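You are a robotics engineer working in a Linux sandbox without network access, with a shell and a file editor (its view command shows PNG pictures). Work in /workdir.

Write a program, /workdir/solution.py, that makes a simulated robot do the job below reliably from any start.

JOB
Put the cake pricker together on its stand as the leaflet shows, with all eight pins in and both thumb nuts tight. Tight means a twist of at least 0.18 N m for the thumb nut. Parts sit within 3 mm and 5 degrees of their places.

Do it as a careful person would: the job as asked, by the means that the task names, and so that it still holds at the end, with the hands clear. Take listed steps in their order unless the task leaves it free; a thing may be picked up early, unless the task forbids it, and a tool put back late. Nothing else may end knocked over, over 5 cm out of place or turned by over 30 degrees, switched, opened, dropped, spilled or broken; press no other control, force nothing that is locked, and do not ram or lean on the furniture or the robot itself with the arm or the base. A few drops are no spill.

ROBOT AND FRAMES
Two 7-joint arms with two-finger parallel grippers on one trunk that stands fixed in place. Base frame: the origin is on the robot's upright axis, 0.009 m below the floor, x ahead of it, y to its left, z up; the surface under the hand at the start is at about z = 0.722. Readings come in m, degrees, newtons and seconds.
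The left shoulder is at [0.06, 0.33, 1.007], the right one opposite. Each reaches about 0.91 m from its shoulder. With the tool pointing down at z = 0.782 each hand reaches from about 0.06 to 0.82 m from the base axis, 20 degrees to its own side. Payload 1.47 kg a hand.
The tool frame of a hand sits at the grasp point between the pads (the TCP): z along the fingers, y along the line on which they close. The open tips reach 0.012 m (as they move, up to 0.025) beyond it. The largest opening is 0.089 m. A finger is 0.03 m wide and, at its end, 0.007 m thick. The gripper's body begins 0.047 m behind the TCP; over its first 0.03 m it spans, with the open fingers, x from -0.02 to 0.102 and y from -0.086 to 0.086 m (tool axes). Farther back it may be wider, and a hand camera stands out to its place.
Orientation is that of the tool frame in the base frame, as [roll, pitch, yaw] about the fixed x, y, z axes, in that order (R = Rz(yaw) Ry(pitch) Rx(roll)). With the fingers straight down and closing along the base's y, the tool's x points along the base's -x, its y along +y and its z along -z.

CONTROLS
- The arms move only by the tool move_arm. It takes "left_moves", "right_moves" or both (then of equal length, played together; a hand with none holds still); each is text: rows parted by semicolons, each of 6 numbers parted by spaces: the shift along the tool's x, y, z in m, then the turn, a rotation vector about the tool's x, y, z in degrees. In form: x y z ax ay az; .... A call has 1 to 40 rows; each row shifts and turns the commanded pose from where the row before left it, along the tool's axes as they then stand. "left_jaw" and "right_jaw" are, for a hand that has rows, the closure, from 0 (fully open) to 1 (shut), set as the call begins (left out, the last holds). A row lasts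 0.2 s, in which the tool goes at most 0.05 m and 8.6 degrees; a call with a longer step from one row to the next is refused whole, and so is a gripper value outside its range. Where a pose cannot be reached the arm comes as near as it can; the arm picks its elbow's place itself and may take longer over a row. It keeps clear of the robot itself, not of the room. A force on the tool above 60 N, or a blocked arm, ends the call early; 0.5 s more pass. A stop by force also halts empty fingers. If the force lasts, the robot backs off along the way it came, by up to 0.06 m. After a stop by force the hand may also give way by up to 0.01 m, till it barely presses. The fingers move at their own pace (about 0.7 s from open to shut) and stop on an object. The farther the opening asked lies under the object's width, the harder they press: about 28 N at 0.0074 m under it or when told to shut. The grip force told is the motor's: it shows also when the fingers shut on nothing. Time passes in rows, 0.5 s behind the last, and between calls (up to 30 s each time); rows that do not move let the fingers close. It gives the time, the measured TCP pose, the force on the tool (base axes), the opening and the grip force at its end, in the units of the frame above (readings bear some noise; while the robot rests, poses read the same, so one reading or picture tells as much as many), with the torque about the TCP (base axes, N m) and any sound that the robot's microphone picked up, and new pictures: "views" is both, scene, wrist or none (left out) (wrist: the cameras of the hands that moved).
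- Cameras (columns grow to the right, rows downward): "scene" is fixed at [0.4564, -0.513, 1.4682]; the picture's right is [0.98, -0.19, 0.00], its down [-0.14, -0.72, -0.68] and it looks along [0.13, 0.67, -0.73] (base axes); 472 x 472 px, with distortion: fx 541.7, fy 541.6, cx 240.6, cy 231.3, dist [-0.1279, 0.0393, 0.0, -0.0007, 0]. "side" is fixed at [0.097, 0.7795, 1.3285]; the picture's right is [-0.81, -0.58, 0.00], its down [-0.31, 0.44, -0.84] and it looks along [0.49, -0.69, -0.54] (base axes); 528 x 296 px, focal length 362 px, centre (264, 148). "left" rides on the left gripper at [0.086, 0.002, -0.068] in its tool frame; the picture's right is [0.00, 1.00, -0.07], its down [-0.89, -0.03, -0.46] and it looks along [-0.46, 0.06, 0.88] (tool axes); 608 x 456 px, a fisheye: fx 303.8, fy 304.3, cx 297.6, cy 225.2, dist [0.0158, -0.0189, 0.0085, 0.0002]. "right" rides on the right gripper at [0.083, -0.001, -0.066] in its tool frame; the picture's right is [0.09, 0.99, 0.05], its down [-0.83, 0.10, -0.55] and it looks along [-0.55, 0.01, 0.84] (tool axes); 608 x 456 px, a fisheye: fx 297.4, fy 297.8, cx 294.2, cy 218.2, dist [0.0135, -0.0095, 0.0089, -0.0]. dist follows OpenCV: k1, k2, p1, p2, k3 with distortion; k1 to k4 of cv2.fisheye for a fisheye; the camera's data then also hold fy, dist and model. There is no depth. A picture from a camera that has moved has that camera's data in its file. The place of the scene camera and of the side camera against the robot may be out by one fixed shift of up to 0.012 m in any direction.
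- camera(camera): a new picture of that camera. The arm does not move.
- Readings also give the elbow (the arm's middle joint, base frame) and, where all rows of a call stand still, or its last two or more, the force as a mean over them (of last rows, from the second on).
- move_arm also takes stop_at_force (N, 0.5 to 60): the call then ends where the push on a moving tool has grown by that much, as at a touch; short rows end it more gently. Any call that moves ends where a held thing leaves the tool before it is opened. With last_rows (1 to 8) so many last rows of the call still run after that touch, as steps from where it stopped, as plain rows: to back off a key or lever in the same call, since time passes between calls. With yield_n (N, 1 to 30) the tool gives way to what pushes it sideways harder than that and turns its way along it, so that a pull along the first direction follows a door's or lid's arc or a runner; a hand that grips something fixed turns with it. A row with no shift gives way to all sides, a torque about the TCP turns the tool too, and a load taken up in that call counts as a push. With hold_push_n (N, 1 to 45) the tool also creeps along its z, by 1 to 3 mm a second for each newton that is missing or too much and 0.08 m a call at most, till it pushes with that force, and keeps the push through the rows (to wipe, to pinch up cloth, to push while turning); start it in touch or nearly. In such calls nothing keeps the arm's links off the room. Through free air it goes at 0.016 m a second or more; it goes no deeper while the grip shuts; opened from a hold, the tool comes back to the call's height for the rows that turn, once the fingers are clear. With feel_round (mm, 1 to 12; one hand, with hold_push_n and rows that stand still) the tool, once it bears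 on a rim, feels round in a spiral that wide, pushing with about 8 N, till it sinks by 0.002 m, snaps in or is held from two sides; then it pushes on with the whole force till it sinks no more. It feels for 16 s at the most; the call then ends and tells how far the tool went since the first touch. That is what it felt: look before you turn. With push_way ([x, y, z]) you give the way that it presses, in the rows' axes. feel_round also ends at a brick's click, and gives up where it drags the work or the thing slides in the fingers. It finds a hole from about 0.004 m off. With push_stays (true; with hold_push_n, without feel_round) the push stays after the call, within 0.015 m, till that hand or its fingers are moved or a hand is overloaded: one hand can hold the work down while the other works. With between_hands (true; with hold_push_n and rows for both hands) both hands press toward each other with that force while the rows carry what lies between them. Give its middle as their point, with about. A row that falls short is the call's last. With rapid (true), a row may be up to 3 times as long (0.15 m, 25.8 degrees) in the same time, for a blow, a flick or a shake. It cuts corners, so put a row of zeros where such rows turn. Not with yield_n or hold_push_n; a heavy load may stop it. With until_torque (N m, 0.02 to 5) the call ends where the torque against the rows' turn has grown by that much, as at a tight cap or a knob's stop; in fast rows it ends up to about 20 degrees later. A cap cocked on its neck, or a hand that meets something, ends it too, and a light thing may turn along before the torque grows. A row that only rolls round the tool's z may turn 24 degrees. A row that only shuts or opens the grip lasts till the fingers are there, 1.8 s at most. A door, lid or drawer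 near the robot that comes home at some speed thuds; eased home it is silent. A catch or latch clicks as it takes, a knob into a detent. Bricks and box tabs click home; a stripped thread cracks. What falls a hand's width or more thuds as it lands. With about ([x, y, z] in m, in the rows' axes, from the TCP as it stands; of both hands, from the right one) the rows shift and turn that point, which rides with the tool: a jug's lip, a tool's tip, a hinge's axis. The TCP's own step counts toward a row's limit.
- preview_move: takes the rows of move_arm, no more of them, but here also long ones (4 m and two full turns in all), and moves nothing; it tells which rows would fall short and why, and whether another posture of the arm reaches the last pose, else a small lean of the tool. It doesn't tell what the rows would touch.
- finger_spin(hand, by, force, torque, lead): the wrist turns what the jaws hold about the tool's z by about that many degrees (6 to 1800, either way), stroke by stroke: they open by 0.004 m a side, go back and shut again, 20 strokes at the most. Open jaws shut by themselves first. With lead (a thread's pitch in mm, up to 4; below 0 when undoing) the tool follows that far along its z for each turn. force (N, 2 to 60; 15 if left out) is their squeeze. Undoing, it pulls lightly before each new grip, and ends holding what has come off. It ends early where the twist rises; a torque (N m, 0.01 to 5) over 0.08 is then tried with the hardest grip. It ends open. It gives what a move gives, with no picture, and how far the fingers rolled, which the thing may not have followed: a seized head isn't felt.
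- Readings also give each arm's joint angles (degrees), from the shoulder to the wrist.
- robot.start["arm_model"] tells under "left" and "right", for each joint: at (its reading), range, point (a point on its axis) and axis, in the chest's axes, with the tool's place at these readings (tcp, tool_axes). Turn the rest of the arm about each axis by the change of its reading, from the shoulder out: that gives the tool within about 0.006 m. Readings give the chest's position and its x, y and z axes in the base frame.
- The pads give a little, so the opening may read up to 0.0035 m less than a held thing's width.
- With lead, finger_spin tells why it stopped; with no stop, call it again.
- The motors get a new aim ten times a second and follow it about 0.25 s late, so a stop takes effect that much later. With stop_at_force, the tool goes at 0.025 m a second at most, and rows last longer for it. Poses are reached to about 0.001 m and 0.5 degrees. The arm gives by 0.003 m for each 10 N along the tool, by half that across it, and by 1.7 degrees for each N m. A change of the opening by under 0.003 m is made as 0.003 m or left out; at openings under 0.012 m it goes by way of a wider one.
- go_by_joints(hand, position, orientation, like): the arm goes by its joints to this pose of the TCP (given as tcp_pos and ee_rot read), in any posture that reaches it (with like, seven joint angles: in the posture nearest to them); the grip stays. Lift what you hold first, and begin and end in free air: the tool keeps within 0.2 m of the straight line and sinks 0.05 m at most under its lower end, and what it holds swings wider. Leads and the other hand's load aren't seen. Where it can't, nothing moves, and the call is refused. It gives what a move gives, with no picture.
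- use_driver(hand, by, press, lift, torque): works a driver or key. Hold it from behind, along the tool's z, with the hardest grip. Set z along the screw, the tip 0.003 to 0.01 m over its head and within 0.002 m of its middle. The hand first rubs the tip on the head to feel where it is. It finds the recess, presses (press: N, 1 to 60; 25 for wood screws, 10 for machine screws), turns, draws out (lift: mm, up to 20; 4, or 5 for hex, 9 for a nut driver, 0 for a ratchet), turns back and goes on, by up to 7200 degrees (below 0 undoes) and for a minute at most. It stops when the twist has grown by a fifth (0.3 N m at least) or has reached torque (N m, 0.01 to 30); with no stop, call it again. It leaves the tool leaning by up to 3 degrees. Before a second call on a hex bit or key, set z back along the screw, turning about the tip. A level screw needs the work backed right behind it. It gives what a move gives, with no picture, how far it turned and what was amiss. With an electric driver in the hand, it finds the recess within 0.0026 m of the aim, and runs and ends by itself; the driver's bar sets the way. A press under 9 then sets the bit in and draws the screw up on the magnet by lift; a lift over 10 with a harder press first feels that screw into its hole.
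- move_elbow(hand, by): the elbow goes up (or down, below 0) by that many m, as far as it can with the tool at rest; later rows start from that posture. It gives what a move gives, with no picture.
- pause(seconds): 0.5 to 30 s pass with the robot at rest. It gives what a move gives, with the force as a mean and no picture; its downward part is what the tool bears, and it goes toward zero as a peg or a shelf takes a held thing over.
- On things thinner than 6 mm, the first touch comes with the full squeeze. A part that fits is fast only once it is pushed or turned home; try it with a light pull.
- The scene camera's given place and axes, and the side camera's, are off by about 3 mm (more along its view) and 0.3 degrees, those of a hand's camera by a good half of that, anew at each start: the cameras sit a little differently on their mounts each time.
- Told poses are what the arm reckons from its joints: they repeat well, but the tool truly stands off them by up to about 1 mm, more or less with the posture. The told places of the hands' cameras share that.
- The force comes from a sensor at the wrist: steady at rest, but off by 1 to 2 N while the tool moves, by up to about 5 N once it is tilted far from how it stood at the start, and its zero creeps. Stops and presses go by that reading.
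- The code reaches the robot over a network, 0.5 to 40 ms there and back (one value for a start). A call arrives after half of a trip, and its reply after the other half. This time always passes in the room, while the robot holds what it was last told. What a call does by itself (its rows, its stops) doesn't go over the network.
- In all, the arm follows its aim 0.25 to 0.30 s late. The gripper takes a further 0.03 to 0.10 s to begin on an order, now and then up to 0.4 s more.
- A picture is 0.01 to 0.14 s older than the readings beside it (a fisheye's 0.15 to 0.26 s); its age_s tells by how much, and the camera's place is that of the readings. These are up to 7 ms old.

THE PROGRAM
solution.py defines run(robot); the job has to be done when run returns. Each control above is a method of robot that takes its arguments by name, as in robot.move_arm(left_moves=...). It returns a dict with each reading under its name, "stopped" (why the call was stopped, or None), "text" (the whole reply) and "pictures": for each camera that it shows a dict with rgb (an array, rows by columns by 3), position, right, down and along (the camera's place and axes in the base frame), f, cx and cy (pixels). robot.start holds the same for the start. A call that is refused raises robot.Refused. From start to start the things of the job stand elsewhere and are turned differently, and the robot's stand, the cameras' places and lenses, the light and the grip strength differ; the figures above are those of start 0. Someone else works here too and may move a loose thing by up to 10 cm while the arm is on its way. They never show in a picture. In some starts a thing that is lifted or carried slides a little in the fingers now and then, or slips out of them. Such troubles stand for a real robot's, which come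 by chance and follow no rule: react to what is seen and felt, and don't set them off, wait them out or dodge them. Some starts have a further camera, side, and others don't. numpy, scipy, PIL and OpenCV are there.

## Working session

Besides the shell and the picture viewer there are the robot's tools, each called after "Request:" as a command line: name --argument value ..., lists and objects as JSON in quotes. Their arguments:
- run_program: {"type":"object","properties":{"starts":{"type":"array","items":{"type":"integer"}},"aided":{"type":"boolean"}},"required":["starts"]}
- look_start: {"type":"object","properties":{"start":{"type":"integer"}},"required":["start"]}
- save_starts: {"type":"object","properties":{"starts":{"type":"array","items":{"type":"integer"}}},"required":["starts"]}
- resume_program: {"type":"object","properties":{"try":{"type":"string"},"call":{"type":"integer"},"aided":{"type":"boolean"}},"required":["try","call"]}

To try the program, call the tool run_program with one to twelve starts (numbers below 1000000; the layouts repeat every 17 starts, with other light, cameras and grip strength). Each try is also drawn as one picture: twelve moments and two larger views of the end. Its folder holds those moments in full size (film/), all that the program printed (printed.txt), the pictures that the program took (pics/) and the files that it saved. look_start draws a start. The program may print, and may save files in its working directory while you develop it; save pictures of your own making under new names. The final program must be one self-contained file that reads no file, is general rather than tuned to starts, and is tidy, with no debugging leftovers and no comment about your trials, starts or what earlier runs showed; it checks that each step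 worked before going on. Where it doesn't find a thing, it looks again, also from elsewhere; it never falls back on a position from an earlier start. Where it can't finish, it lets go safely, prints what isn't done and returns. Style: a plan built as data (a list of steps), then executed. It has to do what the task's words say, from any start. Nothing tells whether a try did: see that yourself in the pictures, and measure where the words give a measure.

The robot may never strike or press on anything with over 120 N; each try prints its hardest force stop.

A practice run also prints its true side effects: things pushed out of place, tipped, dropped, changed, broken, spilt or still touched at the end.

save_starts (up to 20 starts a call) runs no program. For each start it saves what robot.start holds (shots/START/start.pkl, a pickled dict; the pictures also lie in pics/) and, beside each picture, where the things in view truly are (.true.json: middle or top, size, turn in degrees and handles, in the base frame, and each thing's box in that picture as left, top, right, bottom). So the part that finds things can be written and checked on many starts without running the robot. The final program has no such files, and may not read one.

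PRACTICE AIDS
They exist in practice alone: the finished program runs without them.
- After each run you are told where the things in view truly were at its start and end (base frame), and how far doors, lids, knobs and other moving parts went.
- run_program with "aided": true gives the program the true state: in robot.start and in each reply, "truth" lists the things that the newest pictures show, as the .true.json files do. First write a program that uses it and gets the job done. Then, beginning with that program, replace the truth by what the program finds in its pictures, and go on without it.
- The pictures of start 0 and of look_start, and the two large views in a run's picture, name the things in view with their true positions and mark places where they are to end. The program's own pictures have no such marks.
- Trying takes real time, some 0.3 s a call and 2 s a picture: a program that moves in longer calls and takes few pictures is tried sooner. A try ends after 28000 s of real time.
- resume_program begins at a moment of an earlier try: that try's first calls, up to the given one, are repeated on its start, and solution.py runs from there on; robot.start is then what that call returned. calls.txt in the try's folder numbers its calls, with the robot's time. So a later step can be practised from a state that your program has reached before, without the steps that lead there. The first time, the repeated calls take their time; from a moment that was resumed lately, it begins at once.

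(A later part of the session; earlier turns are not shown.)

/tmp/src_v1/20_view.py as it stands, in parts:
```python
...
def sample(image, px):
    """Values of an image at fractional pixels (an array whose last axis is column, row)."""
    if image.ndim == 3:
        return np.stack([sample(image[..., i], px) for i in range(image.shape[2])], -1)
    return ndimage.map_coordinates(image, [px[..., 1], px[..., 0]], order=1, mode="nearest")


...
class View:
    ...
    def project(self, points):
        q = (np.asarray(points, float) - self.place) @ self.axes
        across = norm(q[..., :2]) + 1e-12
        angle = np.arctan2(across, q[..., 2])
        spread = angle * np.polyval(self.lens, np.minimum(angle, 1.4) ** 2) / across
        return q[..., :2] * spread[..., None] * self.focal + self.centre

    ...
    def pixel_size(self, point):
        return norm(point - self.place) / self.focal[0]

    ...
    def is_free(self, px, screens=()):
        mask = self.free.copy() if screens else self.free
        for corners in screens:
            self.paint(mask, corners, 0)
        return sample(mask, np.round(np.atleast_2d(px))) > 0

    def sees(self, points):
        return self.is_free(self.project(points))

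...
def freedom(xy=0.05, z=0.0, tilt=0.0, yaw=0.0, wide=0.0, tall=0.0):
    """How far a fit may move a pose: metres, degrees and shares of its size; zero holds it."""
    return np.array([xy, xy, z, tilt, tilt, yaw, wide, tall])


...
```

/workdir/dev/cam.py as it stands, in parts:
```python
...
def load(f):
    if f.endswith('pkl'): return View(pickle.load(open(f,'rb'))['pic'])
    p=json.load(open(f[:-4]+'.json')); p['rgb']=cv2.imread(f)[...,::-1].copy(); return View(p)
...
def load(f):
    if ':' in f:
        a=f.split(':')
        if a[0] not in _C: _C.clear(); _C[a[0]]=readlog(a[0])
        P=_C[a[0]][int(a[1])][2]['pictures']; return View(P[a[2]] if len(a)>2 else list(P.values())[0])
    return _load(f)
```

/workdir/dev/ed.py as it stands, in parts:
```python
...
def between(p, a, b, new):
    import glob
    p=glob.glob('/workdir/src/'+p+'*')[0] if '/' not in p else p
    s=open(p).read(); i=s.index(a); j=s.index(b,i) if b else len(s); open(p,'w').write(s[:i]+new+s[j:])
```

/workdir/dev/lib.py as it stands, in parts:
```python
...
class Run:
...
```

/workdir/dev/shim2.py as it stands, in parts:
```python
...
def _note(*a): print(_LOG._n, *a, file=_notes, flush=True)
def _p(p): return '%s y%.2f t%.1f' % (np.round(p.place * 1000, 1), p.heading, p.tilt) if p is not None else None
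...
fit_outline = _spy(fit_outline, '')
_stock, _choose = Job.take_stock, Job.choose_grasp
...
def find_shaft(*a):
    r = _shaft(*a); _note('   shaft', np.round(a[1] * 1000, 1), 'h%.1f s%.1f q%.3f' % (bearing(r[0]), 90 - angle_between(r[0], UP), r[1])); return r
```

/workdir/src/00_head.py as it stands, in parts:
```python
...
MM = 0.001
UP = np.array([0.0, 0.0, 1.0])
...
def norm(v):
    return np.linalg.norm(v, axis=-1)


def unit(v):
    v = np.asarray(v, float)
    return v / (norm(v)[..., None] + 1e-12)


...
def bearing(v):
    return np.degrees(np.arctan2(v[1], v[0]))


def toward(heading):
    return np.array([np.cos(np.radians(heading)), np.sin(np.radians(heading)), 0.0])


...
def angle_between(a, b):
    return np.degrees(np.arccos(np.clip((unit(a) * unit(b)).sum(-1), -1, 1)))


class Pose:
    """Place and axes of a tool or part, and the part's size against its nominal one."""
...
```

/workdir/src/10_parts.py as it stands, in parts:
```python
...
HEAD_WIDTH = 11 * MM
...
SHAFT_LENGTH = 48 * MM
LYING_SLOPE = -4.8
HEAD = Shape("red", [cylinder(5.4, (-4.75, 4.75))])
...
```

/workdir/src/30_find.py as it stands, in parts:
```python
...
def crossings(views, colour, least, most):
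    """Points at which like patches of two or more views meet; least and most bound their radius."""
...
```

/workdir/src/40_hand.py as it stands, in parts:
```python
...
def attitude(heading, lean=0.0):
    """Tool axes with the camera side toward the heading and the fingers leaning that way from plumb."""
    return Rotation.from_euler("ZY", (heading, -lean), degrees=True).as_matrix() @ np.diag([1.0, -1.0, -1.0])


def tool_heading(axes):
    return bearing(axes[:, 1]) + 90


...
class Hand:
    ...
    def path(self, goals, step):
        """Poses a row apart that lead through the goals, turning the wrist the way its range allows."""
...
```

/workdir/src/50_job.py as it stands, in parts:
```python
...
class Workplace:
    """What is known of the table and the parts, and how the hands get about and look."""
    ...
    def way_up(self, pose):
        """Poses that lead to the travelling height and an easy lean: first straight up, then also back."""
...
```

```bash
cd /workdir && cat src/60_steps.py src/70_plan.py
```

```text
# ---------------------------------------------------------------- the steps

# How a flat part is handled: the width gripped, the room left round it, where on it and from which
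# headings it may be gripped, and how far it slides down its guides.
Handling = namedtuple("Handling", "width room points headings travel")
HANDLING = {"pin plate": Handling(PLATE_WIDTH, 12 * MM, box((0, -20, 20), (0,), (-6,)), (0, 180), DOWEL_HEIGHT),
            "cover": Handling(KNOB_WIDTH, 20 * MM, box((0,), (0,), (15,)), range(0, 360, 15), STUD_HEIGHT - HEAD_HEIGHT)}

# How a round part is handled: the width gripped, the opening beforehand, how far under its origin the
# fingers reach, and the turns of the hand that are worth trying.
Kind = namedtuple("Kind", "name width opening depth swings")
PIN_LIFT, NUT_LIFT = 1.2 * MM, 2.5 * MM
PIN_KIND = Kind("pin", HEAD_WIDTH, 21 * MM, HEAD_HEIGHT / 2 - PIN_LIFT, (0, -25, 25, -50, 50))
NUT_KIND = Kind("thumb nut", NUT_WIDTH, 40 * MM, NUT_HEIGHT - NUT_LIFT, range(-120, 121, 10))

# Twists in N m: at which a nut bears on the cover, the most that it is given, and by which it is proved tight.
SNUG, FIRMEST, PROOFS = 0.1, 0.38, (0.25, 0.2)

Grasp = namedtuple("Grasp", "part hand heading lean")


def alike(a, b):
    return (a.hand is b.hand and norm(a.part.place - b.part.place) < 0.01
            and abs(wrap(a.heading - b.heading)) < 24 and abs(a.lean - b.lean) < 15)


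def squared(held):
    """The pose in the tool frame that a round part takes when the fingers close on it."""
    axis = unit(held.axes[:, 2] * (1, 0, 1))
    return Pose(held.place * (1, 0, 1), np.array([np.cross((0, 1, 0), axis), (0, 1, 0), axis]).T, held.size)


class Job(Workplace):
    """The steps of the assembly. Each ends with a check and raises Setback if that fails."""

    # ---- the plate and the cover

    def mount(self, layer):
        hand, held = self.fetch_flat(layer)
        self.lower_flat(layer, hand, held)
        hand.release()
        home = self.home(layer)
        view = self.go_and_look(hand, tool_for(home.place, attitude(hand.outward(home.place)), IN_PLAIN_SIGHT))
        pose, share = layer.fit(home, [view], freedom(0.01, 0.005, 1.5, 5))
        if share < 0.55 or norm(pose.at(STUDS) - home.at(STUDS)).max() > 5 * MM:
            raise Setback(f"the {layer.name} does not sit in its place")
        self.top = layer
        del self.loose[layer.name]
        self.track_stand([view])

    def seat(self, layer, hand, held):
        """The tool pose at which the held part is in its place, whichever way round is easier."""
        home = self.home(layer)
        tools = [ORIGIN.carried(held, home.turned(turn(UP, angle))) for angle in (0, 180)]
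        return min(tools, key=lambda tool: hand.strain(tool.raised(0.025)))

    def fetch_flat(self, layer):
        """Pick up the plate or the cover; gives the hand and the part's pose in its tool frame."""
        part, handling = self.loose.get(layer.name), HANDLING[layer.name]
        if part is None:
            raise Setback(f"the {layer.name} is not to be seen")
        width = handling.width * self.size[0]
        opening = width + handling.room
        obstacles = [obstacle for obstacle in self.obstacles() if obstacle[0] is not part]
        options = []
        for hand, point, heading, lean in itertools.product(self.hands.values(), handling.points * self.size,
                                                            handling.headings, range(0, 50, 8)):
            grip = pinch(point, heading, lean, width)
            take, put = grip.carried(ORIGIN, part), self.seat(layer, hand, ORIGIN.carried(grip, ORIGIN))
            cost = hand.strain(take.raised(0.04)) + hand.strain(put.raised(0.025)) + crowding(take, opening, obstacles)
            options.append((cost + 0.4 * lean + 0.4 * abs(point[0]) / MM + 4 * abs(toward(heading)[0]), hand, grip))
        _, hand, grip = cheapest(options)
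        view = self.go_and_look(hand, grip.carried(ORIGIN, part).raised(0.06), opening)
        part, share = layer.fit(part, [view], ANY_WAY, 0.01)
        if share < 0.7:
            raise Setback(f"the {layer.name} is not where it was")
        if part.tilt < 2:
            part = layer.fit(Pose(part.place, turn(UP, part.heading), self.size), [view], freedom(0.01, 0.01, 0, 5))[0]
        self.reach_round(hand, grip.carried(ORIGIN, part), 0.035, 2 * MM)
        held = part.carried(hand.pose, ORIGIN)
        hand.grip(width, layer.name)
        return hand, held

    def reach_round(self, hand, tool, above, slack):
        """Lower the open fingers round a part; they may touch down within some slack of the pose."""
        hand.move(tool.raised(above))
        if hand.feel(tool, 3, 0.003):
            if hand.pose.place[2] > tool.place[2] + slack:
                raise Setback(f"the {hand.side} fingers met something on their way down")
            hand.move(hand.aim.raised(MM))

    def past_the_load(self, hand, view, seat):
        """A tool pose from which the camera sees most of the stand past the part that is held."""
        home, options = self.home(self.top), []
        marks = np.vstack([solid * (share, 1, 1) for solid in self.top.shape.solids for share in (1, 0.8, 0.5)])
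        for swing, ahead, aside in itertools.product(range(-90, 91, 30), (0.02, 0.045, 0.07, 0.1), (0, -0.07, 0.07)):
            heading = tool_heading(seat.axes) + swing
            shift = UP * 0.05 - ahead * toward(heading) + aside * toward(heading + 90)
            tool = hand.within_reach(seat.turned(turn(UP, swing), home.place).shifted(shift))
            seen = view.sees(home.carried(tool, view.tool).at(marks)).mean()
            slant = norm((tool.at(CAMERA_AT) - home.place) * FLAT)
            options.append((0.01 * hand.strain(tool.raised(-0.05)) + 2 * slant + 5 * max(0, shift[0]) - seen, tool))
        return cheapest(options)[1]

    def check_load(self, layer, view, held):
        """Measure how a part sits in the hand, and leave what it hides out of the view."""
        part, share = layer.fit(held.carried(ORIGIN, view.tool), [view], freedom(0.005, 0.003, 2, 3), 8 * MM)
        if share < 0.55:
            raise Setback(f"the {layer.name} has shifted in the fingers")
        view.hide(part.at(layer.shape.solids[0] * (1.02, 1.07, 1)))
        return part.carried(view.tool, ORIGIN)

    def lower_flat(self, layer, hand, held):
        """Lower the held plate or cover over its guides until it rests at its full depth."""
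        hand.move(hand.aim.raised(0.03), step=0.01)
        view = hand.look(*self.way_up(hand.aim))
        held = self.check_load(layer, view, held)
        above = HANDLING[layer.name].travel * self.tall + 5 * MM
        for offset in (np.zeros(3), *search_pattern(1.2, 1.3, 1.3)):
            view = self.go_and_look(hand, self.past_the_load(hand, view, self.seat(layer, hand, held)))
            held = self.check_load(layer, view, held)
            if not self.track_stand([view]):
                raise Setback(f"the {self.top.name} is not where it was")
            seat = self.seat(layer, hand, held).shifted(offset)
            hand.move(seat.raised(0.045), seat.raised(above), step=0.02)
            if not hand.feel(seat.raised(-6 * MM), 6, 1.5 * MM):
                raise Setback(f"the {layer.name} met nothing where it should rest")
            if hand.pose.place[2] < seat.place[2] + 3 * MM:
                return
            hand.move(hand.aim.raised(0.02), step=0.005)
        raise Setback(f"the {layer.name} does not go down")

    # ---- round parts

    def hold_upright(self, goal, hand, held):
        """The cost and the easiest tool pose for holding a round part upright at a goal over the stand."""
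        lean, options = upright_lean(held), []
        for swing in (0,) if lean > -1 else (-135, -90, 90, 135):
            tool = tool_for(goal, attitude(hand.outward(goal) + swing, lean), held.place)
            cost = hand.strain(tool.raised(0.05)) + 0.2 * abs(swing) + 0.3 * abs(lean) + 3 * max(0, lean - 70)
            if not -1 < lean < 45:
                cost += self.hazard(tool, PIN_KIND.opening, self.obstacles())
            options.append((cost, tool))
        return cheapest(options)

    def hold_flat(self, hand, held):
        """The cost and the tool pose for laying a pin on the open table in front of the stand."""
        spot = self.stand.at((0, 0.135, 0)) * FLAT + UP * (self.table + HEAD_WIDTH / 2)
        lean = upright_lean(held)
        heading = hand.outward(spot) - hand.sign * (125 if lean > 0 else -55)
        tool = tool_for(spot, attitude(heading, lean - np.sign(lean) * (90 + LYING_SLOPE)), held.place)
        return hand.strain(tool.raised(0.06)) + self.hazard(tool, PIN_KIND.opening, self.obstacles()), tool

    def choose_grasp(self, kind, parts, put, obstacles):
        """The cost and the easiest way to take one of some round parts and to put it somewhere.

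        A part that lies on its side is gripped across its axis; ways that have failed are shunned.
        """
        options = [(np.inf, None)]
        for part, hand in itertools.product(parts, self.hands.values()):
            lying, around = part.tilt > 20, obstacles(part)
            foot = part.place - UP * kind.depth * self.tall
            for lean in range(-32, 49, 8) if lying else range(0, 53, 4):
                for swing in (0, -25, 25, 180, 155, -155) if lying else kind.swings:
                    heading = swing + (bearing(part.axes[:, 2]) if lying else hand.outward(foot))
                    grasp, take = Grasp(part, hand, heading, lean), pinch(foot, heading, lean, kind.width)
                    cost = put(hand, squared(part.carried(take, ORIGIN)))[0] + hand.strain(take.raised(0.06))
                    cost += 0.3 * abs(lean) + lying * abs(wrap(swing, 180))
                    cost += 30 * sum(alike(grasp, other) for other in self.tried)
                    if cost < 1000:
                        options.append((cost + self.hazard(take, kind.opening, around), grasp))
        return cheapest(options)

    # ---- the pins

    def round_the_pin(self, pin):
        room = box((-5, 5), (-5, 5), (-20, 5))
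        return [(other, room) for other in self.pins if other is not pin] + self.obstacles() * (pin not in self.pins)

    def inspect_stray(self, head):
        """The pose of a stray pin, from close looks round it; None if there is no pin."""
        hand, place = self.nearest_hand(head), head * FLAT + UP * self.travel_height
        views = [self.go_and_look(hand, Pose(place, attitude(hand.outward(head) + swing)), FULL_OPENING)
                 for swing in (-75, 0, 75)]
        heads = [point for point in crossings(views, "red", 4.3 * MM, 8.5 * MM) if norm(point - head) < 0.02]
        return find_pin(views, heads[0], self.table, self.size) if heads else None

    def take_pin(self, grasp):
        """Grip a pin by its head and lift it; gives its pose in the tool frame."""
        if grasp is None:
            raise Setback("no pin is to be seen within reach")
        self.tried.append(grasp)
        pin, hand, heading, lean = grasp
        depth = HEAD_HEIGHT / 2 * self.tall - PIN_LIFT if pin.tilt < 20 else HEAD_WIDTH / 2
        tool = pinch(pin.place + UP * 0.035 - 0.015 * toward(heading) * (pin in self.pins), heading, lean, HEAD_WIDTH)
        found, share = fit_outline(HEAD, pin, [self.go_and_look(hand, tool, PIN_KIND.opening)], freedom(0.005), 4 * MM)
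        self.pins = [other for other in self.pins if other is not pin]
        if share < 0.65:
            raise Setback("the pin is not where it was")
        self.reach_round(hand, pinch(found.place - UP * depth, heading, lean, HEAD_WIDTH), 0.016, 3.5 * MM)
        held = squared(found.carried(hand.aim, ORIGIN))
        hand.grip(HEAD_WIDTH * self.size[0], "pin")
        hand.move(hand.aim.raised(SHAFT_LENGTH * self.tall + 0.012), step=0.012)
        return held

    def choose_stray(self, put):
        """A grasp for a stray pin, if there is one; a pin that lies awkwardly is first laid out in the open."""
        laid_out = False
        while self.strays:
            pin = self.inspect_stray(self.strays.pop())
            if pin is None:
                continue
            cost, grasp = self.choose_grasp(PIN_KIND, [pin], put, self.round_the_pin)
            if cost < 55 or pin.tilt < 20 or laid_out:
                return grasp
            _, grasp = self.choose_grasp(PIN_KIND, [pin], self.hold_flat, self.round_the_pin)
            held = self.take_pin(grasp)
            _, tool = self.hold_flat(grasp.hand, held)
            grasp.hand.move(*self.route(grasp.hand, tool.raised(0.02)))
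            grasp.hand.feel(tool.raised(-5 * MM), 2.5)
            self.strays.append(grasp.hand.pose.at(held.place))
            grasp.hand.release()
            laid_out = True
        return None

    def insert_pin(self, hole):
        """Fetch a pin, a stray one first, find the hole with its point and let it slide home."""
        if hole in self.filled:
            return
        length, studs = SHAFT_LENGTH * self.tall, STUD_HEIGHT * self.tall
        over_studs = PIN_HOLES[hole] + UP * (HEAD_HEIGHT / 2 + STUD_HEIGHT)
        put = partial(self.hold_upright, self.home(PLATE_LAYER).at(over_studs))
        grasp = self.choose_stray(put) if self.attempt < 3 or not self.pins else None
        grasp = grasp or self.choose_grasp(PIN_KIND, self.pins, put, self.round_the_pin)[1]
        held = self.take_pin(grasp)
        hand, lean = grasp.hand, np.clip(upright_lean(held), 0, 32)
        self.watch(hand, lean)
        seat = self.hold_upright(self.home(PLATE_LAYER).at(over_studs), hand, held)[1].raised(-studs)
        above = seat.raised(length + studs + 0.012)
        hand.move(*self.route(hand, above) if grasp.part.tilt > 20 else [above], seat.raised(length + 0.011), step=0.02)
        for offset in search_pattern(1.5, 7, 3.5):
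            tool = seat.shifted(turn(UP, tool_heading(seat.axes)) @ offset)
            if offset.any():
                hand.move(hand.aim.raised(3 * MM), tool.raised(hand.aim.place[2] + 2 * MM - tool.place[2]), step=0.003)
            if not hand.feel(tool.raised(length - 6 * MM), 2.5, MM):
                break
        else:
            raise Setback("the pin does not find its hole")
        clear_of_studs = hole in range(2, 6) and grasp.part.tilt < 20
        hand.feel(tool.raised(0.013 if clear_of_studs else studs + 2 * MM), 3, 0.004)
        hand.release()
        self.filled |= filled_holes(self.watch(hand, lean, NUT_KIND.opening), self.home(PLATE_LAYER))
        if hole not in self.filled:
            raise Setback("the pin does not sit in its hole")

    # ---- the thumb nuts

    def stud(self, number):
        """The point at which a stud comes through the cover."""
        return self.home(COVER_LAYER).at(STUDS[number])

    def round_the_nut(self, nut):
        """The obstacles near a nut; behind the stand the leaflet may lean close beyond it."""
        found = self.obstacles() + [(other, NUT.solids[0]) for other in self.nuts if other is not nut]
        if nut.place[0] > self.stand.place[0] + 0.05 and abs(nut.place[1] - self.stand.place[1]) < 0.3:
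            wall = Pose(nut.place + (0.055, 0, 0), turn((0, 1, 0), 25))
            found.append((wall, box((0, 200), (-200, 200), (-50, 300))))
        return found

    def fetch_nut(self, goal):
        """Pick up a nut; gives the hand, its lean and the nut's pose in the tool frame."""
        height = NUT_HEIGHT * self.tall
        _, grasp = self.choose_grasp(NUT_KIND, self.nuts, partial(self.hold_upright, goal), self.round_the_nut)
        if grasp is None:
            raise Setback("no thumb nut is to be seen within reach")
        self.tried.append(grasp)
        nut, hand, heading, lean = grasp
        views = [self.go_and_look(hand, pinch(nut.place + UP * rise, heading, lean, NUT_WIDTH), NUT_KIND.opening)
                 for rise in (0.1, 0.02)]
        found = fit_outline(NUT, nut, views, freedom(0.005, 0.002))[0]
        found, share = fit_outline(NUT, found, views[1:], freedom(0.002), 2 * MM)
        if share < 0.42:
            raise Setback("the thumb nut is not where it was")
        tool = pinch(found.place - UP * height, heading, lean, NUT_WIDTH)
        hand.move(tool.raised(height + 4 * MM))
        hand.feel(tool.raised(-6 * MM), 3)
        error = hand.pose.at(gripper_hull(NUT_KIND.opening))[:, 2].min() - (found.place[2] - height)
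        if error > height - 6 * MM:
            raise Setback(f"the {hand.side} fingers met something on their way down")
        if abs(error) < 4 * MM:
            found = fit_outline(NUT, found.raised(error), views[1:], freedom(0.005), 3 * MM)[0]
        hand.move(pinch(found.place - UP * (height - NUT_LIFT - error * (error >= 4 * MM)), heading, lean, NUT_WIDTH))
        held = found.carried(hand.pose, ORIGIN)
        hand.grip(NUT_WIDTH * self.size[0], "thumb nut")
        self.nuts.remove(nut)
        return hand, lean, held

    def start_nut(self, number):
        """Set a nut on a stud with a small turn, and make sure with a light pull that its thread has caught."""
        hand, lean, held = self.fetch_nut(self.stud(number))
        view = self.watch(hand, lean)
        nut, share = fit_outline(NUT, held.carried(ORIGIN, view.tool), [view], freedom(0.003), 3 * MM)
        if share < 0.5:
            raise Setback("the thumb nut has shifted in the fingers")
        stud, tip = self.stud(number), (STUD_HEIGHT + PLATE_LEVEL - COVER_LEVEL) * self.tall
        seat = view.tool.turned(turn(UP, hand.outward(stud) + 10 - tool_heading(view.tool.axes)), nut.place)
        seat = seat.shifted(stud + UP * NUT_HEIGHT * self.tall - nut.place)
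        hand.move(seat.raised(0.06), seat.raised(tip + 9 * MM), step=0.02)
        for offset in search_pattern(1.3, 4, 2.7):
            shift = turn(UP, hand.outward(stud)) @ offset
            hand.move(seat.shifted(shift).raised(hand.aim.place[2] - seat.place[2]))
            unloaded = hand.weigh()
            if not hand.feel(seat.shifted(shift), 4, MM):
                raise Setback("the thumb nut met nothing where the stud should be")
            pressed = hand.aim.raised(-0.7 * MM)
            hand.move(*(pressed.turned(turn(UP, -angle), stud + shift) for angle in range(0, 21, 4)))
            hand.move(hand.aim.raised(6 * MM), step=0.002)
            if hand.weigh() > unloaded + 0.8:
                break
        else:
            raise Setback("the thumb nut does not catch the thread")
        hand.feel(hand.aim.raised(-9 * MM), 3, MM)
        hand.release()

    def look_at_stud(self, hand, number):
        """Bring open fingers over a stud; gives the gap under the nut on it, or None if there is none."""
        stud, height = self.stud(number), NUT_HEIGHT * self.tall
        tool = pinch(stud, hand.outward(stud), 0, NUT_WIDTH)
        view = hand.look(*self.route(hand, tool.raised(0.07)), tool.raised(0.04), opening=NUT_KIND.opening)
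        guess = Pose(stud + UP * (height + 3 * MM), None, self.size)
        nut, share = fit_outline(NUT, guess, [view], freedom(0.3 * MM, 0.01))
        return nut.place[2] - stud[2] - height if share > 0.45 else None

    def reach_nut(self, number):
        """Bring open fingers straight down round the nut on a stud; gives the hand."""
        hand = self.nearest_hand(self.stud(number))
        self.watch(hand, opening=NUT_KIND.opening)
        gap = self.look_at_stud(hand, number)
        if gap is None:
            raise Setback("the thumb nut is not on its stud")
        self.reach_round(hand, hand.aim.raised(max(gap, 0) + 3.5 * MM - 0.04), NUT_HEIGHT, 2 * MM)
        return hand

    def screw_on(self, number):
        """Start a nut on a stud, unless one is there already, and spin it down until it bears on the cover."""
        hand = self.nearest_hand(self.stud(number))
        if self.attempt:
            self.watch(hand)
        if not self.attempt or self.look_at_stud(hand, number) is None:
            self.start_nut(number)
        hand = self.reach_nut(number)
        bears = any(hand.spin(1080, SNUG) for _ in range(5))
        hand.release()
        if not bears:
            raise Setback("the thumb nut does not come to bear on the cover")
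        self.screwed_on.add(number)

    def tighten(self, number):
        """Twist a nut home, pressing the stand to the table so that it stays put; then try the twist."""
        hand = self.reach_nut(number)
        ready = hand.aim
        for _ in range(2):
            hand.set_opening(0)
            twist = [ready.raised(-3.5 * MM).turned(turn(UP, -angle)) for angle in (0, 0, *range(0, 61, 3))]
            hand.play(twist, until_torque=FIRMEST)
            hand.play([hand.aim.raised(ready.place[2] - hand.aim.place[2])] * 3, NUT_KIND.opening)
            hand.move(ready)
        proved = next((torque for torque in PROOFS if hand.spin(8, torque)), None)
        hand.release()
        if proved is None:
            raise Setback(f"the thumb nut still turns under {PROOFS[-1]} N m")
        print(f"Thumb nut {number + 1} holds against a twist of {proved} N m.")

    # ---- after a setback

    def let_go(self):
        """Set down what a hand holds where it was taken, feeling for the hole if it came out of one."""
        for hand in self.hands.values():
            if hand.holds and norm(hand.aim.place - hand.taken_at.place) > 5 * MM:
                hand.move(*self.route(hand, hand.taken_at.raised(0.07)))
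                for offset in search_pattern(1.5, 2.7, 2.7):
                    tool = hand.taken_at.shifted(offset)
                    hand.move(tool.raised(hand.aim.place[2] + 2 * MM - tool.place[2]))
                    hand.feel(tool, 3)
                    if hand.aim.place[2] < tool.place[2] + 0.02:
                        break
            if hand.holds:
                hand.release()
            hand.taken_at = None


# ---------------------------------------------------------------- the plan

Step = namedtuple("Step", "title action arguments", defaults=((),))
ATTEMPTS = 4


def make_plan():
    plan = [Step("find the parts", Job.survey),
            Step("put the pin plate on the stand", Job.mount, (PLATE_LAYER,))]
    for row, holes in (("back", BACK_ROW), ("front", FRONT_ROW)):
        plan += [Step(f"put pin {n} into the {row} row", Job.insert_pin, (hole,)) for n, hole in enumerate(holes, 1)]
    plan.append(Step("put the cover on the pins", Job.mount, (COVER_LAYER,)))
    plan += [Step(f"screw on thumb nut {stud + 1}", Job.screw_on, (stud,)) for stud in range(len(STUDS))]
    plan += [Step(f"tighten thumb nut {stud + 1}", Job.tighten, (stud,)) for stud in range(len(STUDS))]
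    return plan + [Step("take the hands clear", Job.clear_hands)]


def succeeds(robot, title, action, *arguments):
    try:
        action(*arguments)
    except (Setback, robot.Refused) as trouble:
        print(f"Could not {title}: {trouble}.")
        return False
    return True


def carry_out(robot, job, step):
    """Try a step a few times, with empty hands and a new look over the table in between."""
    job.tried = []
    for job.attempt in range(ATTEMPTS):
        if job.attempt and step.action is not Job.survey:
            succeeds(robot, "find the parts again", job.survey)
        if succeeds(robot, step.title, step.action, job, *step.arguments):
            return True
        succeeds(robot, "let go", job.let_go)
    return False


def run(robot):
    job, plan = Job(robot), make_plan()
    for number, step in enumerate(plan):
        if not carry_out(robot, job, step):
            succeeds(robot, "take the hands clear", job.clear_hands)
            print("Not done: " + "; ".join(step.title for step in plan[number:]) + ".")
            return
    print("The cake pricker is put together.")
```

```bash
cd /workdir && sed -n 160,250p src/20_view.py; cat dev/build.sh dev/lib.py dev/ed.py dev/t2.sh; ls dev
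```

```text
        inner, outer = profile[:, :3].mean(1), profile[:, -3:].mean(1)
        contrast = norm(inner - outer)
        share = np.einsum("nsc,nc->ns", profile - outer[:, None], inner - outer) / (contrast[:, None] ** 2 + 1)
        shift = np.clip(2 * share - 0.5, 0, 1).sum(1) * 0.25 - span - 0.125
        return px + normals * np.where(contrast > 12, shift, 0)[:, None], contrast

    def find_edges(self, colour, px, normals, reach):
        """The pixel along each outward normal, within reach, at which the colour ends most clearly."""
        steps = np.arange(-reach - 2, reach + 2.01, 0.5)
        level = sample(getattr(self, colour), px[:, None] + normals[:, None] * steps[:, None])
        ends = (level[:, :-8] > -0.08) * np.where(level[:, 8:] < 0.04, 1.0, 0.5 * (colour == "dark"))
        fall = (level[:, 2:-6] - level[:, 6:-2]) * ends * (1 - 0.4 * np.abs(steps[4:-4]) / reach)
        edges = px + normals * steps[4:-4][fall.argmax(1)][:, None]
        found = (fall.max(1) > 0.04) & self.is_free(edges + 2 * normals)
        return self.sharpen_edges(edges, normals)[0], found


# ---------------------------------------------------------------- fitting parts to pictures

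Sighting = namedtuple("Sighting", "view points px normals")


def freedom(xy=0.05, z=0.0, tilt=0.0, yaw=0.0, wide=0.0, tall=0.0):
    """How far a fit may move a pose: metres, degrees and shares of its size; zero holds it."""
    return np.array([xy, xy, z, tilt, tilt, yaw, wide, tall])


def nudged(pose, by):
    rotation = Rotation.from_rotvec(by[3:6], degrees=True).as_matrix()
    return Pose(pose.place + by[:3], rotation @ pose.axes, pose.size + by[[6, 6, 7]])


def misfit(pose, sightings):
    return np.concatenate([((s.view.project(pose.at(s.points)) - s.px) * s.normals).sum(1) for s in sightings])


def adjust(guess, sightings, free, slack=1.0, begin=None):
    """Robust least squares of a pose; slack is the misfit (pixels) from which a sighting counts less."""
    ways = np.diag(free)[free > 0]
    x = np.zeros(len(ways)) if begin is None else begin
    for step in range(7):
        error = misfit(nudged(guess, x @ ways), sightings)
        slope = np.array([misfit(nudged(guess, x @ ways + 1e-4 * w), sightings) - error for w in ways]) / 1e-4
        weight = 2 / (1 + (error / (slack * max(1, 4 - step))) ** 2) ** 2 / max(1.0, slack) ** 2
        x = x - np.linalg.solve((slope * weight) @ slope.T + np.eye(len(x)), (slope * weight) @ error + x)
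    return nudged(guess, x @ ways), x


def silhouette(view, shape, pose):
    """Points of a shape that lie on its outline in a view, with their pixels and outward normals."""
    parts = []
    for solid in shape.solids:
        ring = solid[view.outline(pose.at(solid))]
        ring = np.vstack([ring, ring[:1]])
        length = np.append(0, np.cumsum(norm(np.diff(view.project(pose.at(ring)), axis=0))))
        count = int(np.clip(length[-1] / 3, 24, 120))
        along = (np.arange(count) + 0.5) * length[-1] / count
        points, ahead = (np.stack([np.interp(along + d, length, c) for c in ring.T], -1) for d in (0, 0.05))
        px = view.project(pose.at(points))
        normals = unit((view.project(pose.at(ahead)) - px)[:, ::-1] * (1, -1))
        outward = np.sign(((px - px.mean(0)) * normals).sum())
        parts.append((points, px, normals * outward))
    points, px, normals = (np.vstack(p) for p in zip(*parts))
    shown = view.is_free(px, [pose.at(screen) for screen in shape.screens]) & view.is_free(px + 2 * normals)
    return points[shown], px[shown], normals[shown]


def fit_outline(shape, guess, views, free, doubt=6 * MM):
    """Fit a shape's outline to the views; gives the pose and the share of the outline that agrees."""
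    pose, x, agreed = guess, None, 0.0
    for share in (1, 1, 0.5, 0.25, 0.1):
        sightings, shown, finest = [], 0, np.inf
        for view in views:
            points, px, normals = silhouette(view, shape, pose)
            if len(points):
                finest = min(finest, view.pixel_size(pose.place))
                reach = max(3.0, (share * doubt + 2 * shape.roughness) / view.pixel_size(pose.place))
                edges, found = view.find_edges(shape.colour, px, normals, reach)
                found &= view.is_free(edges, [pose.at(screen) for screen in shape.screens])
                sightings.append(Sighting(view, points[found], edges[found], normals[found]))
                shown += len(points)
        if sum(len(s.px) for s in sightings) < 8:
            return guess, 0.0
        rough = shape.roughness / finest
        pose, x = adjust(guess, sightings, free, max(1.2, 0.4 * share * doubt / finest) + 2 * rough, x)
        agreed = (np.abs(misfit(pose, sightings)) < 1.5 + rough).sum() / shown
    return pose, agreed


def point_sighting(view, points, px):
    normals = np.tile(np.eye(2), (len(px), 1))
#!/bin/bash
# build.sh [RESUME tuple] [UPTO]
cd /workdir; (cat src/*.py dev/shim.py; echo; echo "RESUME = ${1:-None}; UPTO = ${2:-99}"; cat dev/shim2.py $3) > solution.py; python3 -m pyflakes solution.py 2>/dev/null; python3 -c "import ast;ast.parse(open('solution.py').read())"
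import sys,glob,pickle,json,time
sys.path.insert(0,'/workdir/dev')
from cam import readlog
exec(compile(''.join(open(f).read() for f in sorted(glob.glob('/workdir/src/*.py'))),'/workdir/solution.py','exec'))
np.set_printoptions(precision=2,suppress=True,linewidth=170)
def rawview(r,h): return View(r['pictures'][h],Pose(r[h+'_tcp_pos'],Rotation.from_euler('xyz',r[h+'_ee_rot'],degrees=True).as_matrix()),r[h+'_width'])
class Run:
    def __init__(s,name):
        s.L=readlog(name); s.cal={}
        for h in('left','right'):
            vs=[rawview(r,h) for _,_,r in s.L if h in r['pictures'] and r.get(h+'_width',0)>0.088][:4]
            if vs: s.cal[h]=(mount_error(vs),colour_gains(vs))
    def view(s,i,h=None):
        r=s.L[i][2]; h=h or [c for c in r['pictures'] if c in s.cal][0]
        v=rawview(r,h); v.place=v.place+v.tool.axes@s.cal[h][0]; v.rgb=v.rgb*s.cal[h][1]; return v
def truth(s,name):
    th={}
    for k in (s%17,s%17+17,s%17+34):
        for f in glob.glob(f'/workdir/shots/{k}/pics/*.true.json'):
            for t in json.load(open(f))['things']:
                if t['name']==name and all(norm(np.subtract(c,t['centre']))>0.004 for c in th): th[tuple(t['centre'])]=t
    return list(th.values())
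def scales(s):
    t=truth(s,'pricker stand')[0]; p=truth(s,'pricker pin')[0]
    return np.array([t['size'][0]/0.188]*2+[(t['size'][2]+p['size'][2])/0.129]),t['foot_top_z'][0]
def draw(v,items=(),K=2):
    im=cv2.resize(np.clip(v.rgb[...,::-1],0,255).astype(np.uint8),None,fx=K,fy=K,interpolation=cv2.INTER_CUBIC)
    for px,c in items:
        for p in np.atleast_2d(px): cv2.circle(im,tuple(int(a) for a in (p+.5)*K),1,c,-1)
    return im
class Done(BaseException): pass
class Replay:
    class Refused(Exception): pass
    def __init__(s,name,upto=10**9): s.L=readlog(name); s.start=s.L[0][2]; s.n=0; s.upto=min(upto,len(s.L)-1)
    def __getattr__(s,name):
        def call(**a):
            if s.n>=s.upto: raise Done()
            s.n+=1; n,args,r=s.L[s.n]
            if n!=name or set(a)!=set(args): print('diverged at',s.n,name,list(a),n,list(args)); raise Done()
            if r.get('refused'): raise s.Refused(r['text'])
            return r
        return call
def sub(p, a, b):
    import glob
    p=glob.glob('/workdir/src/'+p+'*')[0] if '/' not in p else p
    s=open(p).read(); assert s.count(a)==1, (p, a, s.count(a)); open(p,'w').write(s.replace(a,b))
def between(p, a, b, new):
    import glob
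    p=glob.glob('/workdir/src/'+p+'*')[0] if '/' not in p else p
    s=open(p).read(); i=s.index(a); j=s.index(b,i) if b else len(s); open(p,'w').write(s[:i]+new+s[j:])
#!/bin/bash
# compact trace: no joints
dev/tr.sh $1 $2 $3 600 | sed -E 's/ \[-?[0-9]+,-?[0-9]+,-?[0-9]+,-?[0-9]+,-?[0-9]+,-?[0-9]+,-?[0-9]+\]//; s/ \["TOUCH[0-9]*"\]//' | cut -c1-${4:-200}
ba.py
base.py
build.sh
cam.py
chk.py
crop.py
e1.py
e2.py
e3.py
e4.py
e5.py
e6.py
e7.py
e8.py
ed.py
fing.py
fing2.py
lib.py
mkres.py
mont.py
res10.py
shim.py
shim2.py
t1.py
t2.py
t2.sh
tr.sh
x_check.py
x_undo.py
```

```bash
cd /workdir/dev && cat shim.py shim2.py x_check.py && cat > /tmp/e.py <<'EOF'
from ed import *
between('30','def find_shaft','def find_nuts','''def find_shaft(views, head, headings, slopes):
    """The direction in which a thin line runs from a pin's head, and how plainly it shows."""
    ways = np.array([toward(a) * np.cos(np.radians(b)) + UP * np.sin(np.radians(b)) for a in headings for b in slopes])
    points = head + ways[:, None] * np.linspace(9, 47, 18)[:, None] * MM
    total, weight = 0, 1e-6
    for view in views:
        if view.sees(head)[0] and norm(view.place - head) < 0.5:
            px, size = view.project(points), view.pixel_size(head)
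            across = unit((px[:, -1] - px[:, 0])[:, ::-1] * (1, -1))
            steps = np.array([-3.2, -1.2, 0, 1.2, 3.2]) * MM / size + (-1, 0, 0, 0, 1)
            level = np.log(sample(view.grey, px[:, :, None] + across[:, None, None] * steps[:, None]) + 20)
            left, right = level[..., 1:4] - level[..., :1], level[..., 1:4] - level[..., 4:]
            ridge = np.sqrt(np.clip(left * right, 0, 4 * np.minimum(left ** 2, right ** 2))).mean(2)
            shown = view.is_free(px) & (norm(px - view.project(head)) * size > 0.75 * HEAD_WIDTH)
            ridge = np.minimum(ridge, 0.3) * shown
            total, weight = total + np.sort(ridge, axis=1)[:, :13].mean(1) / size ** 2, weight + 1 / size ** 2
    score = total / weight + np.zeros(len(ways))
    return ways[score.argmax()], score.max()


def find_pin(views, head, floor, size):
    """The pose of a pin whose head is at a point, with z from its point to its head; upright if no shaft shows."""
    steepest = np.degrees(np.arcsin(np.clip((head[2] - floor + 5 * MM) / SHAFT_LENGTH, 0.2, 1)))
    way, score = find_shaft(views, head, range(0, 360, 2), np.arange(40, -steepest, -2))
    if score < 0.05 and steepest > 80:
        return Pose(head, None, size)
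    slope = 90 - angle_between(way, UP)
    pose = fit_outline(HEAD, Pose(head, attitude(bearing(way), slope - 90), size), views, freedom(0.003, 0.003), 2 * MM)[0]
    fine = np.arange(-6, 6.1, 0.5)
    way, _ = find_shaft(views, pose.place, bearing(way) + fine, slope + fine)
    slope = 90 - angle_between(way, UP)
    return Pose(pose.place, attitude(bearing(way), (LYING_SLOPE if abs(slope - LYING_SLOPE) < 3 else slope) - 90), size)


''')
EOF
python3 - < /tmp/e.py; cat > /tmp/t.py <<'EOF'
import sys; sys.path.insert(0,'/workdir/dev')
from lib import *
R=Run('23_3')
for ids in ((11,12,13),(26,27,28),(38,39,40)):
    vs=[R.view(i) for i in ids]
    hs=[p for p in crossings(vs,'red',4.3*MM,8.5*MM) if norm(p-np.array([.6315,.051,.7925]))<.03]
    print(ids,np.array(hs)*1000)
    for h in hs:
        t=time.time()
        print(find_shaft(vs,h,range(0,360,2),np.arange(40,-88,-2)))
        p=find_pin(vs,h,.788,np.ones(3)); print(p.place*1000,p.axes[:,2],bearing(-p.axes[:,2]),p.tilt,time.time()-t)
# way_up sign
class W: travel_height=1.0
p=Pose((0.5,0,0.8),attitude(20,70))
for q in Workplace.way_up(W,p): print(q.place,180-q.tilt,tool_heading(q.axes))
p=Pose((0.5,0,0.8),attitude(20,-60))
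for q in Workplace.way_up(W,p): print(q.place,180-q.tilt,tool_heading(q.axes))
EOF
cd /workdir && python3 /tmp/t.py
```

```text
import pickle as _pickle
_run = run


class _Log:
    def __init__(self, robot):
        self._r, self.start, self.Refused, self._n = robot, robot.start, robot.Refused, 0
        self._f = open('log.pkl', 'wb')
        self._t = open('trace.txt', 'w')
        self._keep('start', {}, robot.start)

    def _keep(self, name, args, reply):
        slim = dict(reply)
        slim['pictures'] = {}
        for c, p in (reply.get('pictures') or {}).items():
            slim['pictures'][c] = dict(p, rgb=cv2.imencode('.png', np.ascontiguousarray(p['rgb']))[1])
        _pickle.dump((name, args, slim), self._f)
        self._f.flush()
        h = args.get('hand') or ('left' if 'left_moves' in args else 'right')
        brief = {k: (v.count(';') + 1 if k.endswith('_moves') else round(v, 3) if isinstance(v, float) else v) for k, v in args.items()}
        extra = [l for l in reply.get('text', '').split('\n') if not l.startswith(('left_', 'right_', 't:', 'chest')) and 'joints allow' not in l]
        print(self._n, name, brief, reply.get('t'), *[reply.get(h + k) for k in ('_tcp_pos', '_ee_rot', '_contact_force', '_wrist_torque', '_width', '_gripper_force')],
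              [round(a) for a in reply.get(h + '_joint angles', [])], reply.get('stopped') or '', extra or '', file=self._t, flush=True)

    def __getattr__(self, name):
        def call(**args):
            self._n += 1
            try:
                reply = getattr(self._r, name)(**args)
            except self._r.Refused as e:
                self._keep(name, args, {'text': 'REFUSED ' + str(e), 'refused': True})
                raise
            self._keep(name, args, reply)
            return reply
        return call


def run(robot):
    global _LOG
    _LOG = _Log(robot)
    _run(_LOG)


# ---- dev only: per-step snapshots, resume, fit notes
_carry = carry_out
_notes = open('notes.txt', 'w')
def _note(*a): print(_LOG._n, *a, file=_notes, flush=True)
def _p(p): return '%s y%.2f t%.1f' % (np.round(p.place * 1000, 1), p.heading, p.tilt) if p is not None else None
_state = {'k': 0}
def carry_out(robot, job, step):
    k = _state['k']; _state['k'] += 1
    if RESUME:
        if k < RESUME[1]: return True
        if k == RESUME[1]:
            d, hands = _pickle.load(open(f'/workdir/runs/{RESUME[0]}/state{k}.pkl', 'rb'))
            def back(x):
                if isinstance(x, tuple) and x and isinstance(x[0], str) and x[0] == 'POSE': return Pose(*x[1:])
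                if isinstance(x, tuple) and x and isinstance(x[0], str) and x[0] == 'LAYER': return [l for l in (STAND_LAYER, PLATE_LAYER, COVER_LAYER) if l.name == x[1]][0]
                if isinstance(x, dict): return {a: back(b) for a, b in x.items()}
                if isinstance(x, (list, tuple)): return type(x)(back(b) for b in x)
                return x
            job.__dict__.update(back(d))
            for s, (m, g) in hands.items(): job.hands[s].mount, job.hands[s].gains = m, g
    def plain(x):
        if isinstance(x, Pose): return ('POSE', x.place, x.axes, x.size)
        if isinstance(x, Layer): return ('LAYER', x.name)
        if isinstance(x, dict): return {a: plain(b) for a, b in x.items()}
        if isinstance(x, list): return [plain(b) for b in x]
        if isinstance(x, tuple): return tuple(plain(b) for b in x)
        return x
    _pickle.dump((plain({a: b for a, b in job.__dict__.items() if a not in ('hands', 'tried')}), {s: (h.mount, h.gains) for s, h in job.hands.items()}), open(f'state{k}.pkl', 'wb'))
    _note('STEP', k, step.title)
    if k >= UPTO: return True
    return _carry(robot, job, step)
_succeeds = succeeds
def succeeds(robot, title, action, *a):
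    ok = _succeeds(robot, title, action, *a)
    if not ok: print('   (call %d)' % _LOG._n); _note('FAILED', title)
    return ok
import sys as _sys
def _spy(f, name):
    def g(*a, **k):
        r = f(*a, **k); who = _sys._getframe(1).f_code.co_name
        if not who.startswith(('find_', '<')):
            guess = [x for x in a if isinstance(x, Pose)][0]
            _note('  ', who, name, _p(r[0]), 'd', np.round((r[0].place - guess.place) * 1000, 1), 'q%.2f' % r[1])
        return r
    return g
STAND_LAYER = STAND_LAYER._replace(fit=_spy(STAND_LAYER.fit, 'stand'))
PLATE_LAYER = PLATE_LAYER._replace(fit=_spy(PLATE_LAYER.fit, 'plate'))
COVER_LAYER = COVER_LAYER._replace(fit=_spy(COVER_LAYER.fit, 'cover'))
fit_outline = _spy(fit_outline, '')
_stock, _choose = Job.take_stock, Job.choose_grasp
def _take_stock(j, *a):
    r = _stock(j, *a); _note('stock', r, np.round(j.size, 3), 'table %.4f' % j.table, _p(j.stand), [_p(p) for p in j.loose.values()], len(j.pins), np.round(np.multiply(j.strays, 1000)).tolist(), [_p(p) for p in j.nuts]); return r
def _choose_grasp(j, *a):
    r = _choose(j, *a); _note('   grasp', _p(r.part), r.hand.side, 'h%.0f l%.0f' % (r.heading, r.lean)); return r
Job.take_stock, Job.choose_grasp = _take_stock, _choose_grasp
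_shaft = find_shaft
def find_shaft(*a):
    r = _shaft(*a); _note('   shaft', np.round(a[1] * 1000, 1), 'h%.1f s%.1f q%.3f' % (bearing(r[0]), 90 - angle_between(r[0], UP), r[1])); return r


_plan = make_plan
def _undo(self, number):
    hand = self.nearest_hand(self.stud(number))
    self.watch(hand, opening=0.04)
    gap = self.look_at_stud(hand, number)
    self.reach_round(hand, hand.aim.raised(3 * MM - 0.04), NUT_HEIGHT, 2 * MM)
    hand.call("finger_spin", hand=hand.side, by=-170, force=15, torque=0.6, lead=-0.8)
    hand.aim = hand.pose
    hand.release()
    self.clear_hands()
def make_plan():
    return _plan() + [Step("UNDO", _undo, (n,)) for n in (0, 1)]
(11, 12, 13) [[631.41  50.99 793.89]]
(array([ 0.07, -0.99, -0.1 ]), np.float64(0.06157481963723678))
[631.75  51.17 792.73] [-0.06  0.99  0.08] -86.5 85.20000000000964 0.5164914131164551
(26, 27, 28) [[631.35  51.04 794.09]]
(array([ 0.07, -1.  ,  0.07]), np.float64(0.08310746385071269))
[631.75  51.05 793.86] [-0.04  1.   -0.02] -87.5 90.99999999998798 0.5069353580474854
(38, 39, 40) [[631.45  50.82 794.29]]
(array([ 0.07, -1.  , -0.03]), np.float64(0.11467604038736004))
[631.85  50.96 793.69] [-0.05  1.    0.08] -87.0 85.20000000000964 0.49504828453063965
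[0.5  0.   0.84] 70.0000000000417 20.0
[ 0.41 -0.03  1.  ] 40.00000000012682 19.999999999999986
[0.5  0.   0.84] 60.00000000006614 20.0
[0.62 0.04 1.  ] 40.000000000093536 20.0
```

```bash
cd /workdir && python3 - <<'EOF'
s=open('dev/shim2.py').read()
s=s.replace("""    r = _choose(j, *a); _note('   grasp', _p(r.part), r.hand.side, 'h%.0f l%.0f' % (r.heading, r.lean)); return r""","""    c, r = _choose(j, *a)
    _note('   grasp', 'c%.0f' % c, *((_p(r.part), r.hand.side, 'h%.0f l%.0f' % (r.heading, r.lean)) if r else ())); return c, r""")
open('dev/shim2.py','w').write(s)
EOF
python3 - <<'EOF'
import pickle
d,h=pickle.load(open('/workdir/runs/015_start3/state9.pkl','rb')); print({k:(v if k not in('block','loose') else '..') for k,v in d.items()})
EOF
dev/build.sh "('015_start3',9)" 10
```

```text
{'table': np.float64(0.7877807801473004), 'size': array([1.02578325, 1.02578325, 1.09218893]), 'stand': ('POSE', array([0.67758045, 0.17510891, 0.85103535]), array([[ 0.1084984 , -0.99409662,  0.        ],
       [ 0.99409662,  0.1084984 ,  0.        ],
       [ 0.        ,  0.        ,  1.        ]]), array([1.02578325, 1.02578325, 1.09218893])), 'top': ('LAYER', 'pin plate'), 'filled': {0, 1, 2, 3, 4, 5, 6}, 'loose': '..', 'pins': [], 'nuts': [('POSE', array([ 0.72539687, -0.05033922,  0.81346044]), array([[1., 0., 0.],
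       [0., 1., 0.],
       [0., 0., 1.]]), array([1.02578325, 1.02578325, 1.09218893])), ('POSE', array([ 0.89671632, -0.26286845,  0.80428908]), array([[1., 0., 0.],
       [0., 1., 0.],
       [0., 0., 1.]]), array([1.02578325, 1.02578325, 1.09218893]))], 'block': '..', 'started': set()}
```

Request:
resume_program --try "015_start3" --call 136

```text
start 3: the program ran to its end; ended at 598 s after 97 calls; force stops 0; side effects: none; picture: runs/024_start3/film.png
truly, at the start (base frame, m): pricker stand middle [0.678, 0.174, 0.827], turned -96.0 degrees; pin plate middle [0.52, 0.491, 0.828], turned 65.0 degrees; pricker pin middle [0.662, -0.055, 0.83], turned -79.0 degrees; pricker pin middle [0.67, -0.095, 0.83], turned 37.0 degrees; pricker pin middle [0.677, -0.136, 0.83], turned -120.0 degrees; pricker pin middle [0.692, -0.193, 0.83], turned 83.0 degrees; pricker pin middle [0.595, -0.074, 0.83], turned -112.0 degrees; pricker pin middle [0.619, -0.105, 0.83], turned -110.0 degrees; pricker pin middle [0.608, -0.146, 0.83], turned 139.0 degrees; pricker pin middle [0.634, -0.185, 0.83], turned -152.0 degrees; pricker cover middle [0.643, 0.484, 0.835], turned 88.0 degrees; thumb nut middle [0.896, -0.264, 0.796], turned 30.0 degrees; thumb nut middle [0.725, -0.051, 0.805], turned 87.0 degrees; pin board middle [0.643, -0.121, 0.82], turned -79.0 degrees
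truly, at the end (base frame, m): pricker stand middle [0.678, 0.174, 0.827], turned -96.0 degrees; pin plate middle [0.679, 0.174, 0.869], turned -96.0 degrees; pricker pin middle [0.694, 0.157, 0.839], turned -103.0 degrees; pricker pin middle [0.657, 0.132, 0.863], turned -77.0 degrees; pricker pin middle [0.663, 0.191, 0.839], turned -78.0 degrees; pricker pin middle [0.66, 0.161, 0.839], turned 143.0 degrees; pricker pin middle [0.701, 0.219, 0.839], turned -81.0 degrees; pricker pin middle [0.698, 0.188, 0.839], turned -87.0 degrees; pricker pin middle [0.691, 0.126, 0.839], turned 160.0 degrees; pricker pin middle [0.666, 0.222, 0.839], turned -106.0 degrees; pricker cover middle [0.643, 0.484, 0.835], turned 88.0 degrees; thumb nut middle [0.896, -0.264, 0.796], turned 30.0 degrees; thumb nut middle [0.725, -0.051, 0.805], turned 87.0 degrees; plate board middle [0.588, 0.486, 0.799], turned -92.0 degrees
Could not put pin 4 into the front row: no pin is to be seen within reach.
   (call 0)
Could not put pin 4 into the front row: the left fingers met something on their way down.
   (call 15)
Could not put pin 4 into the front row: the pin does not sit in its hole.
   (call 53)
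Could not put pin 4 into the front row: the pin does not sit in its hole.
   (call 94)
Not done: put pin 4 into the front row; put the cover on the pins; screw on thumb nut 1; screw on thumb nut 2; tighten thumb nut 1; tighten thumb nut 2; take the hands clear.
```

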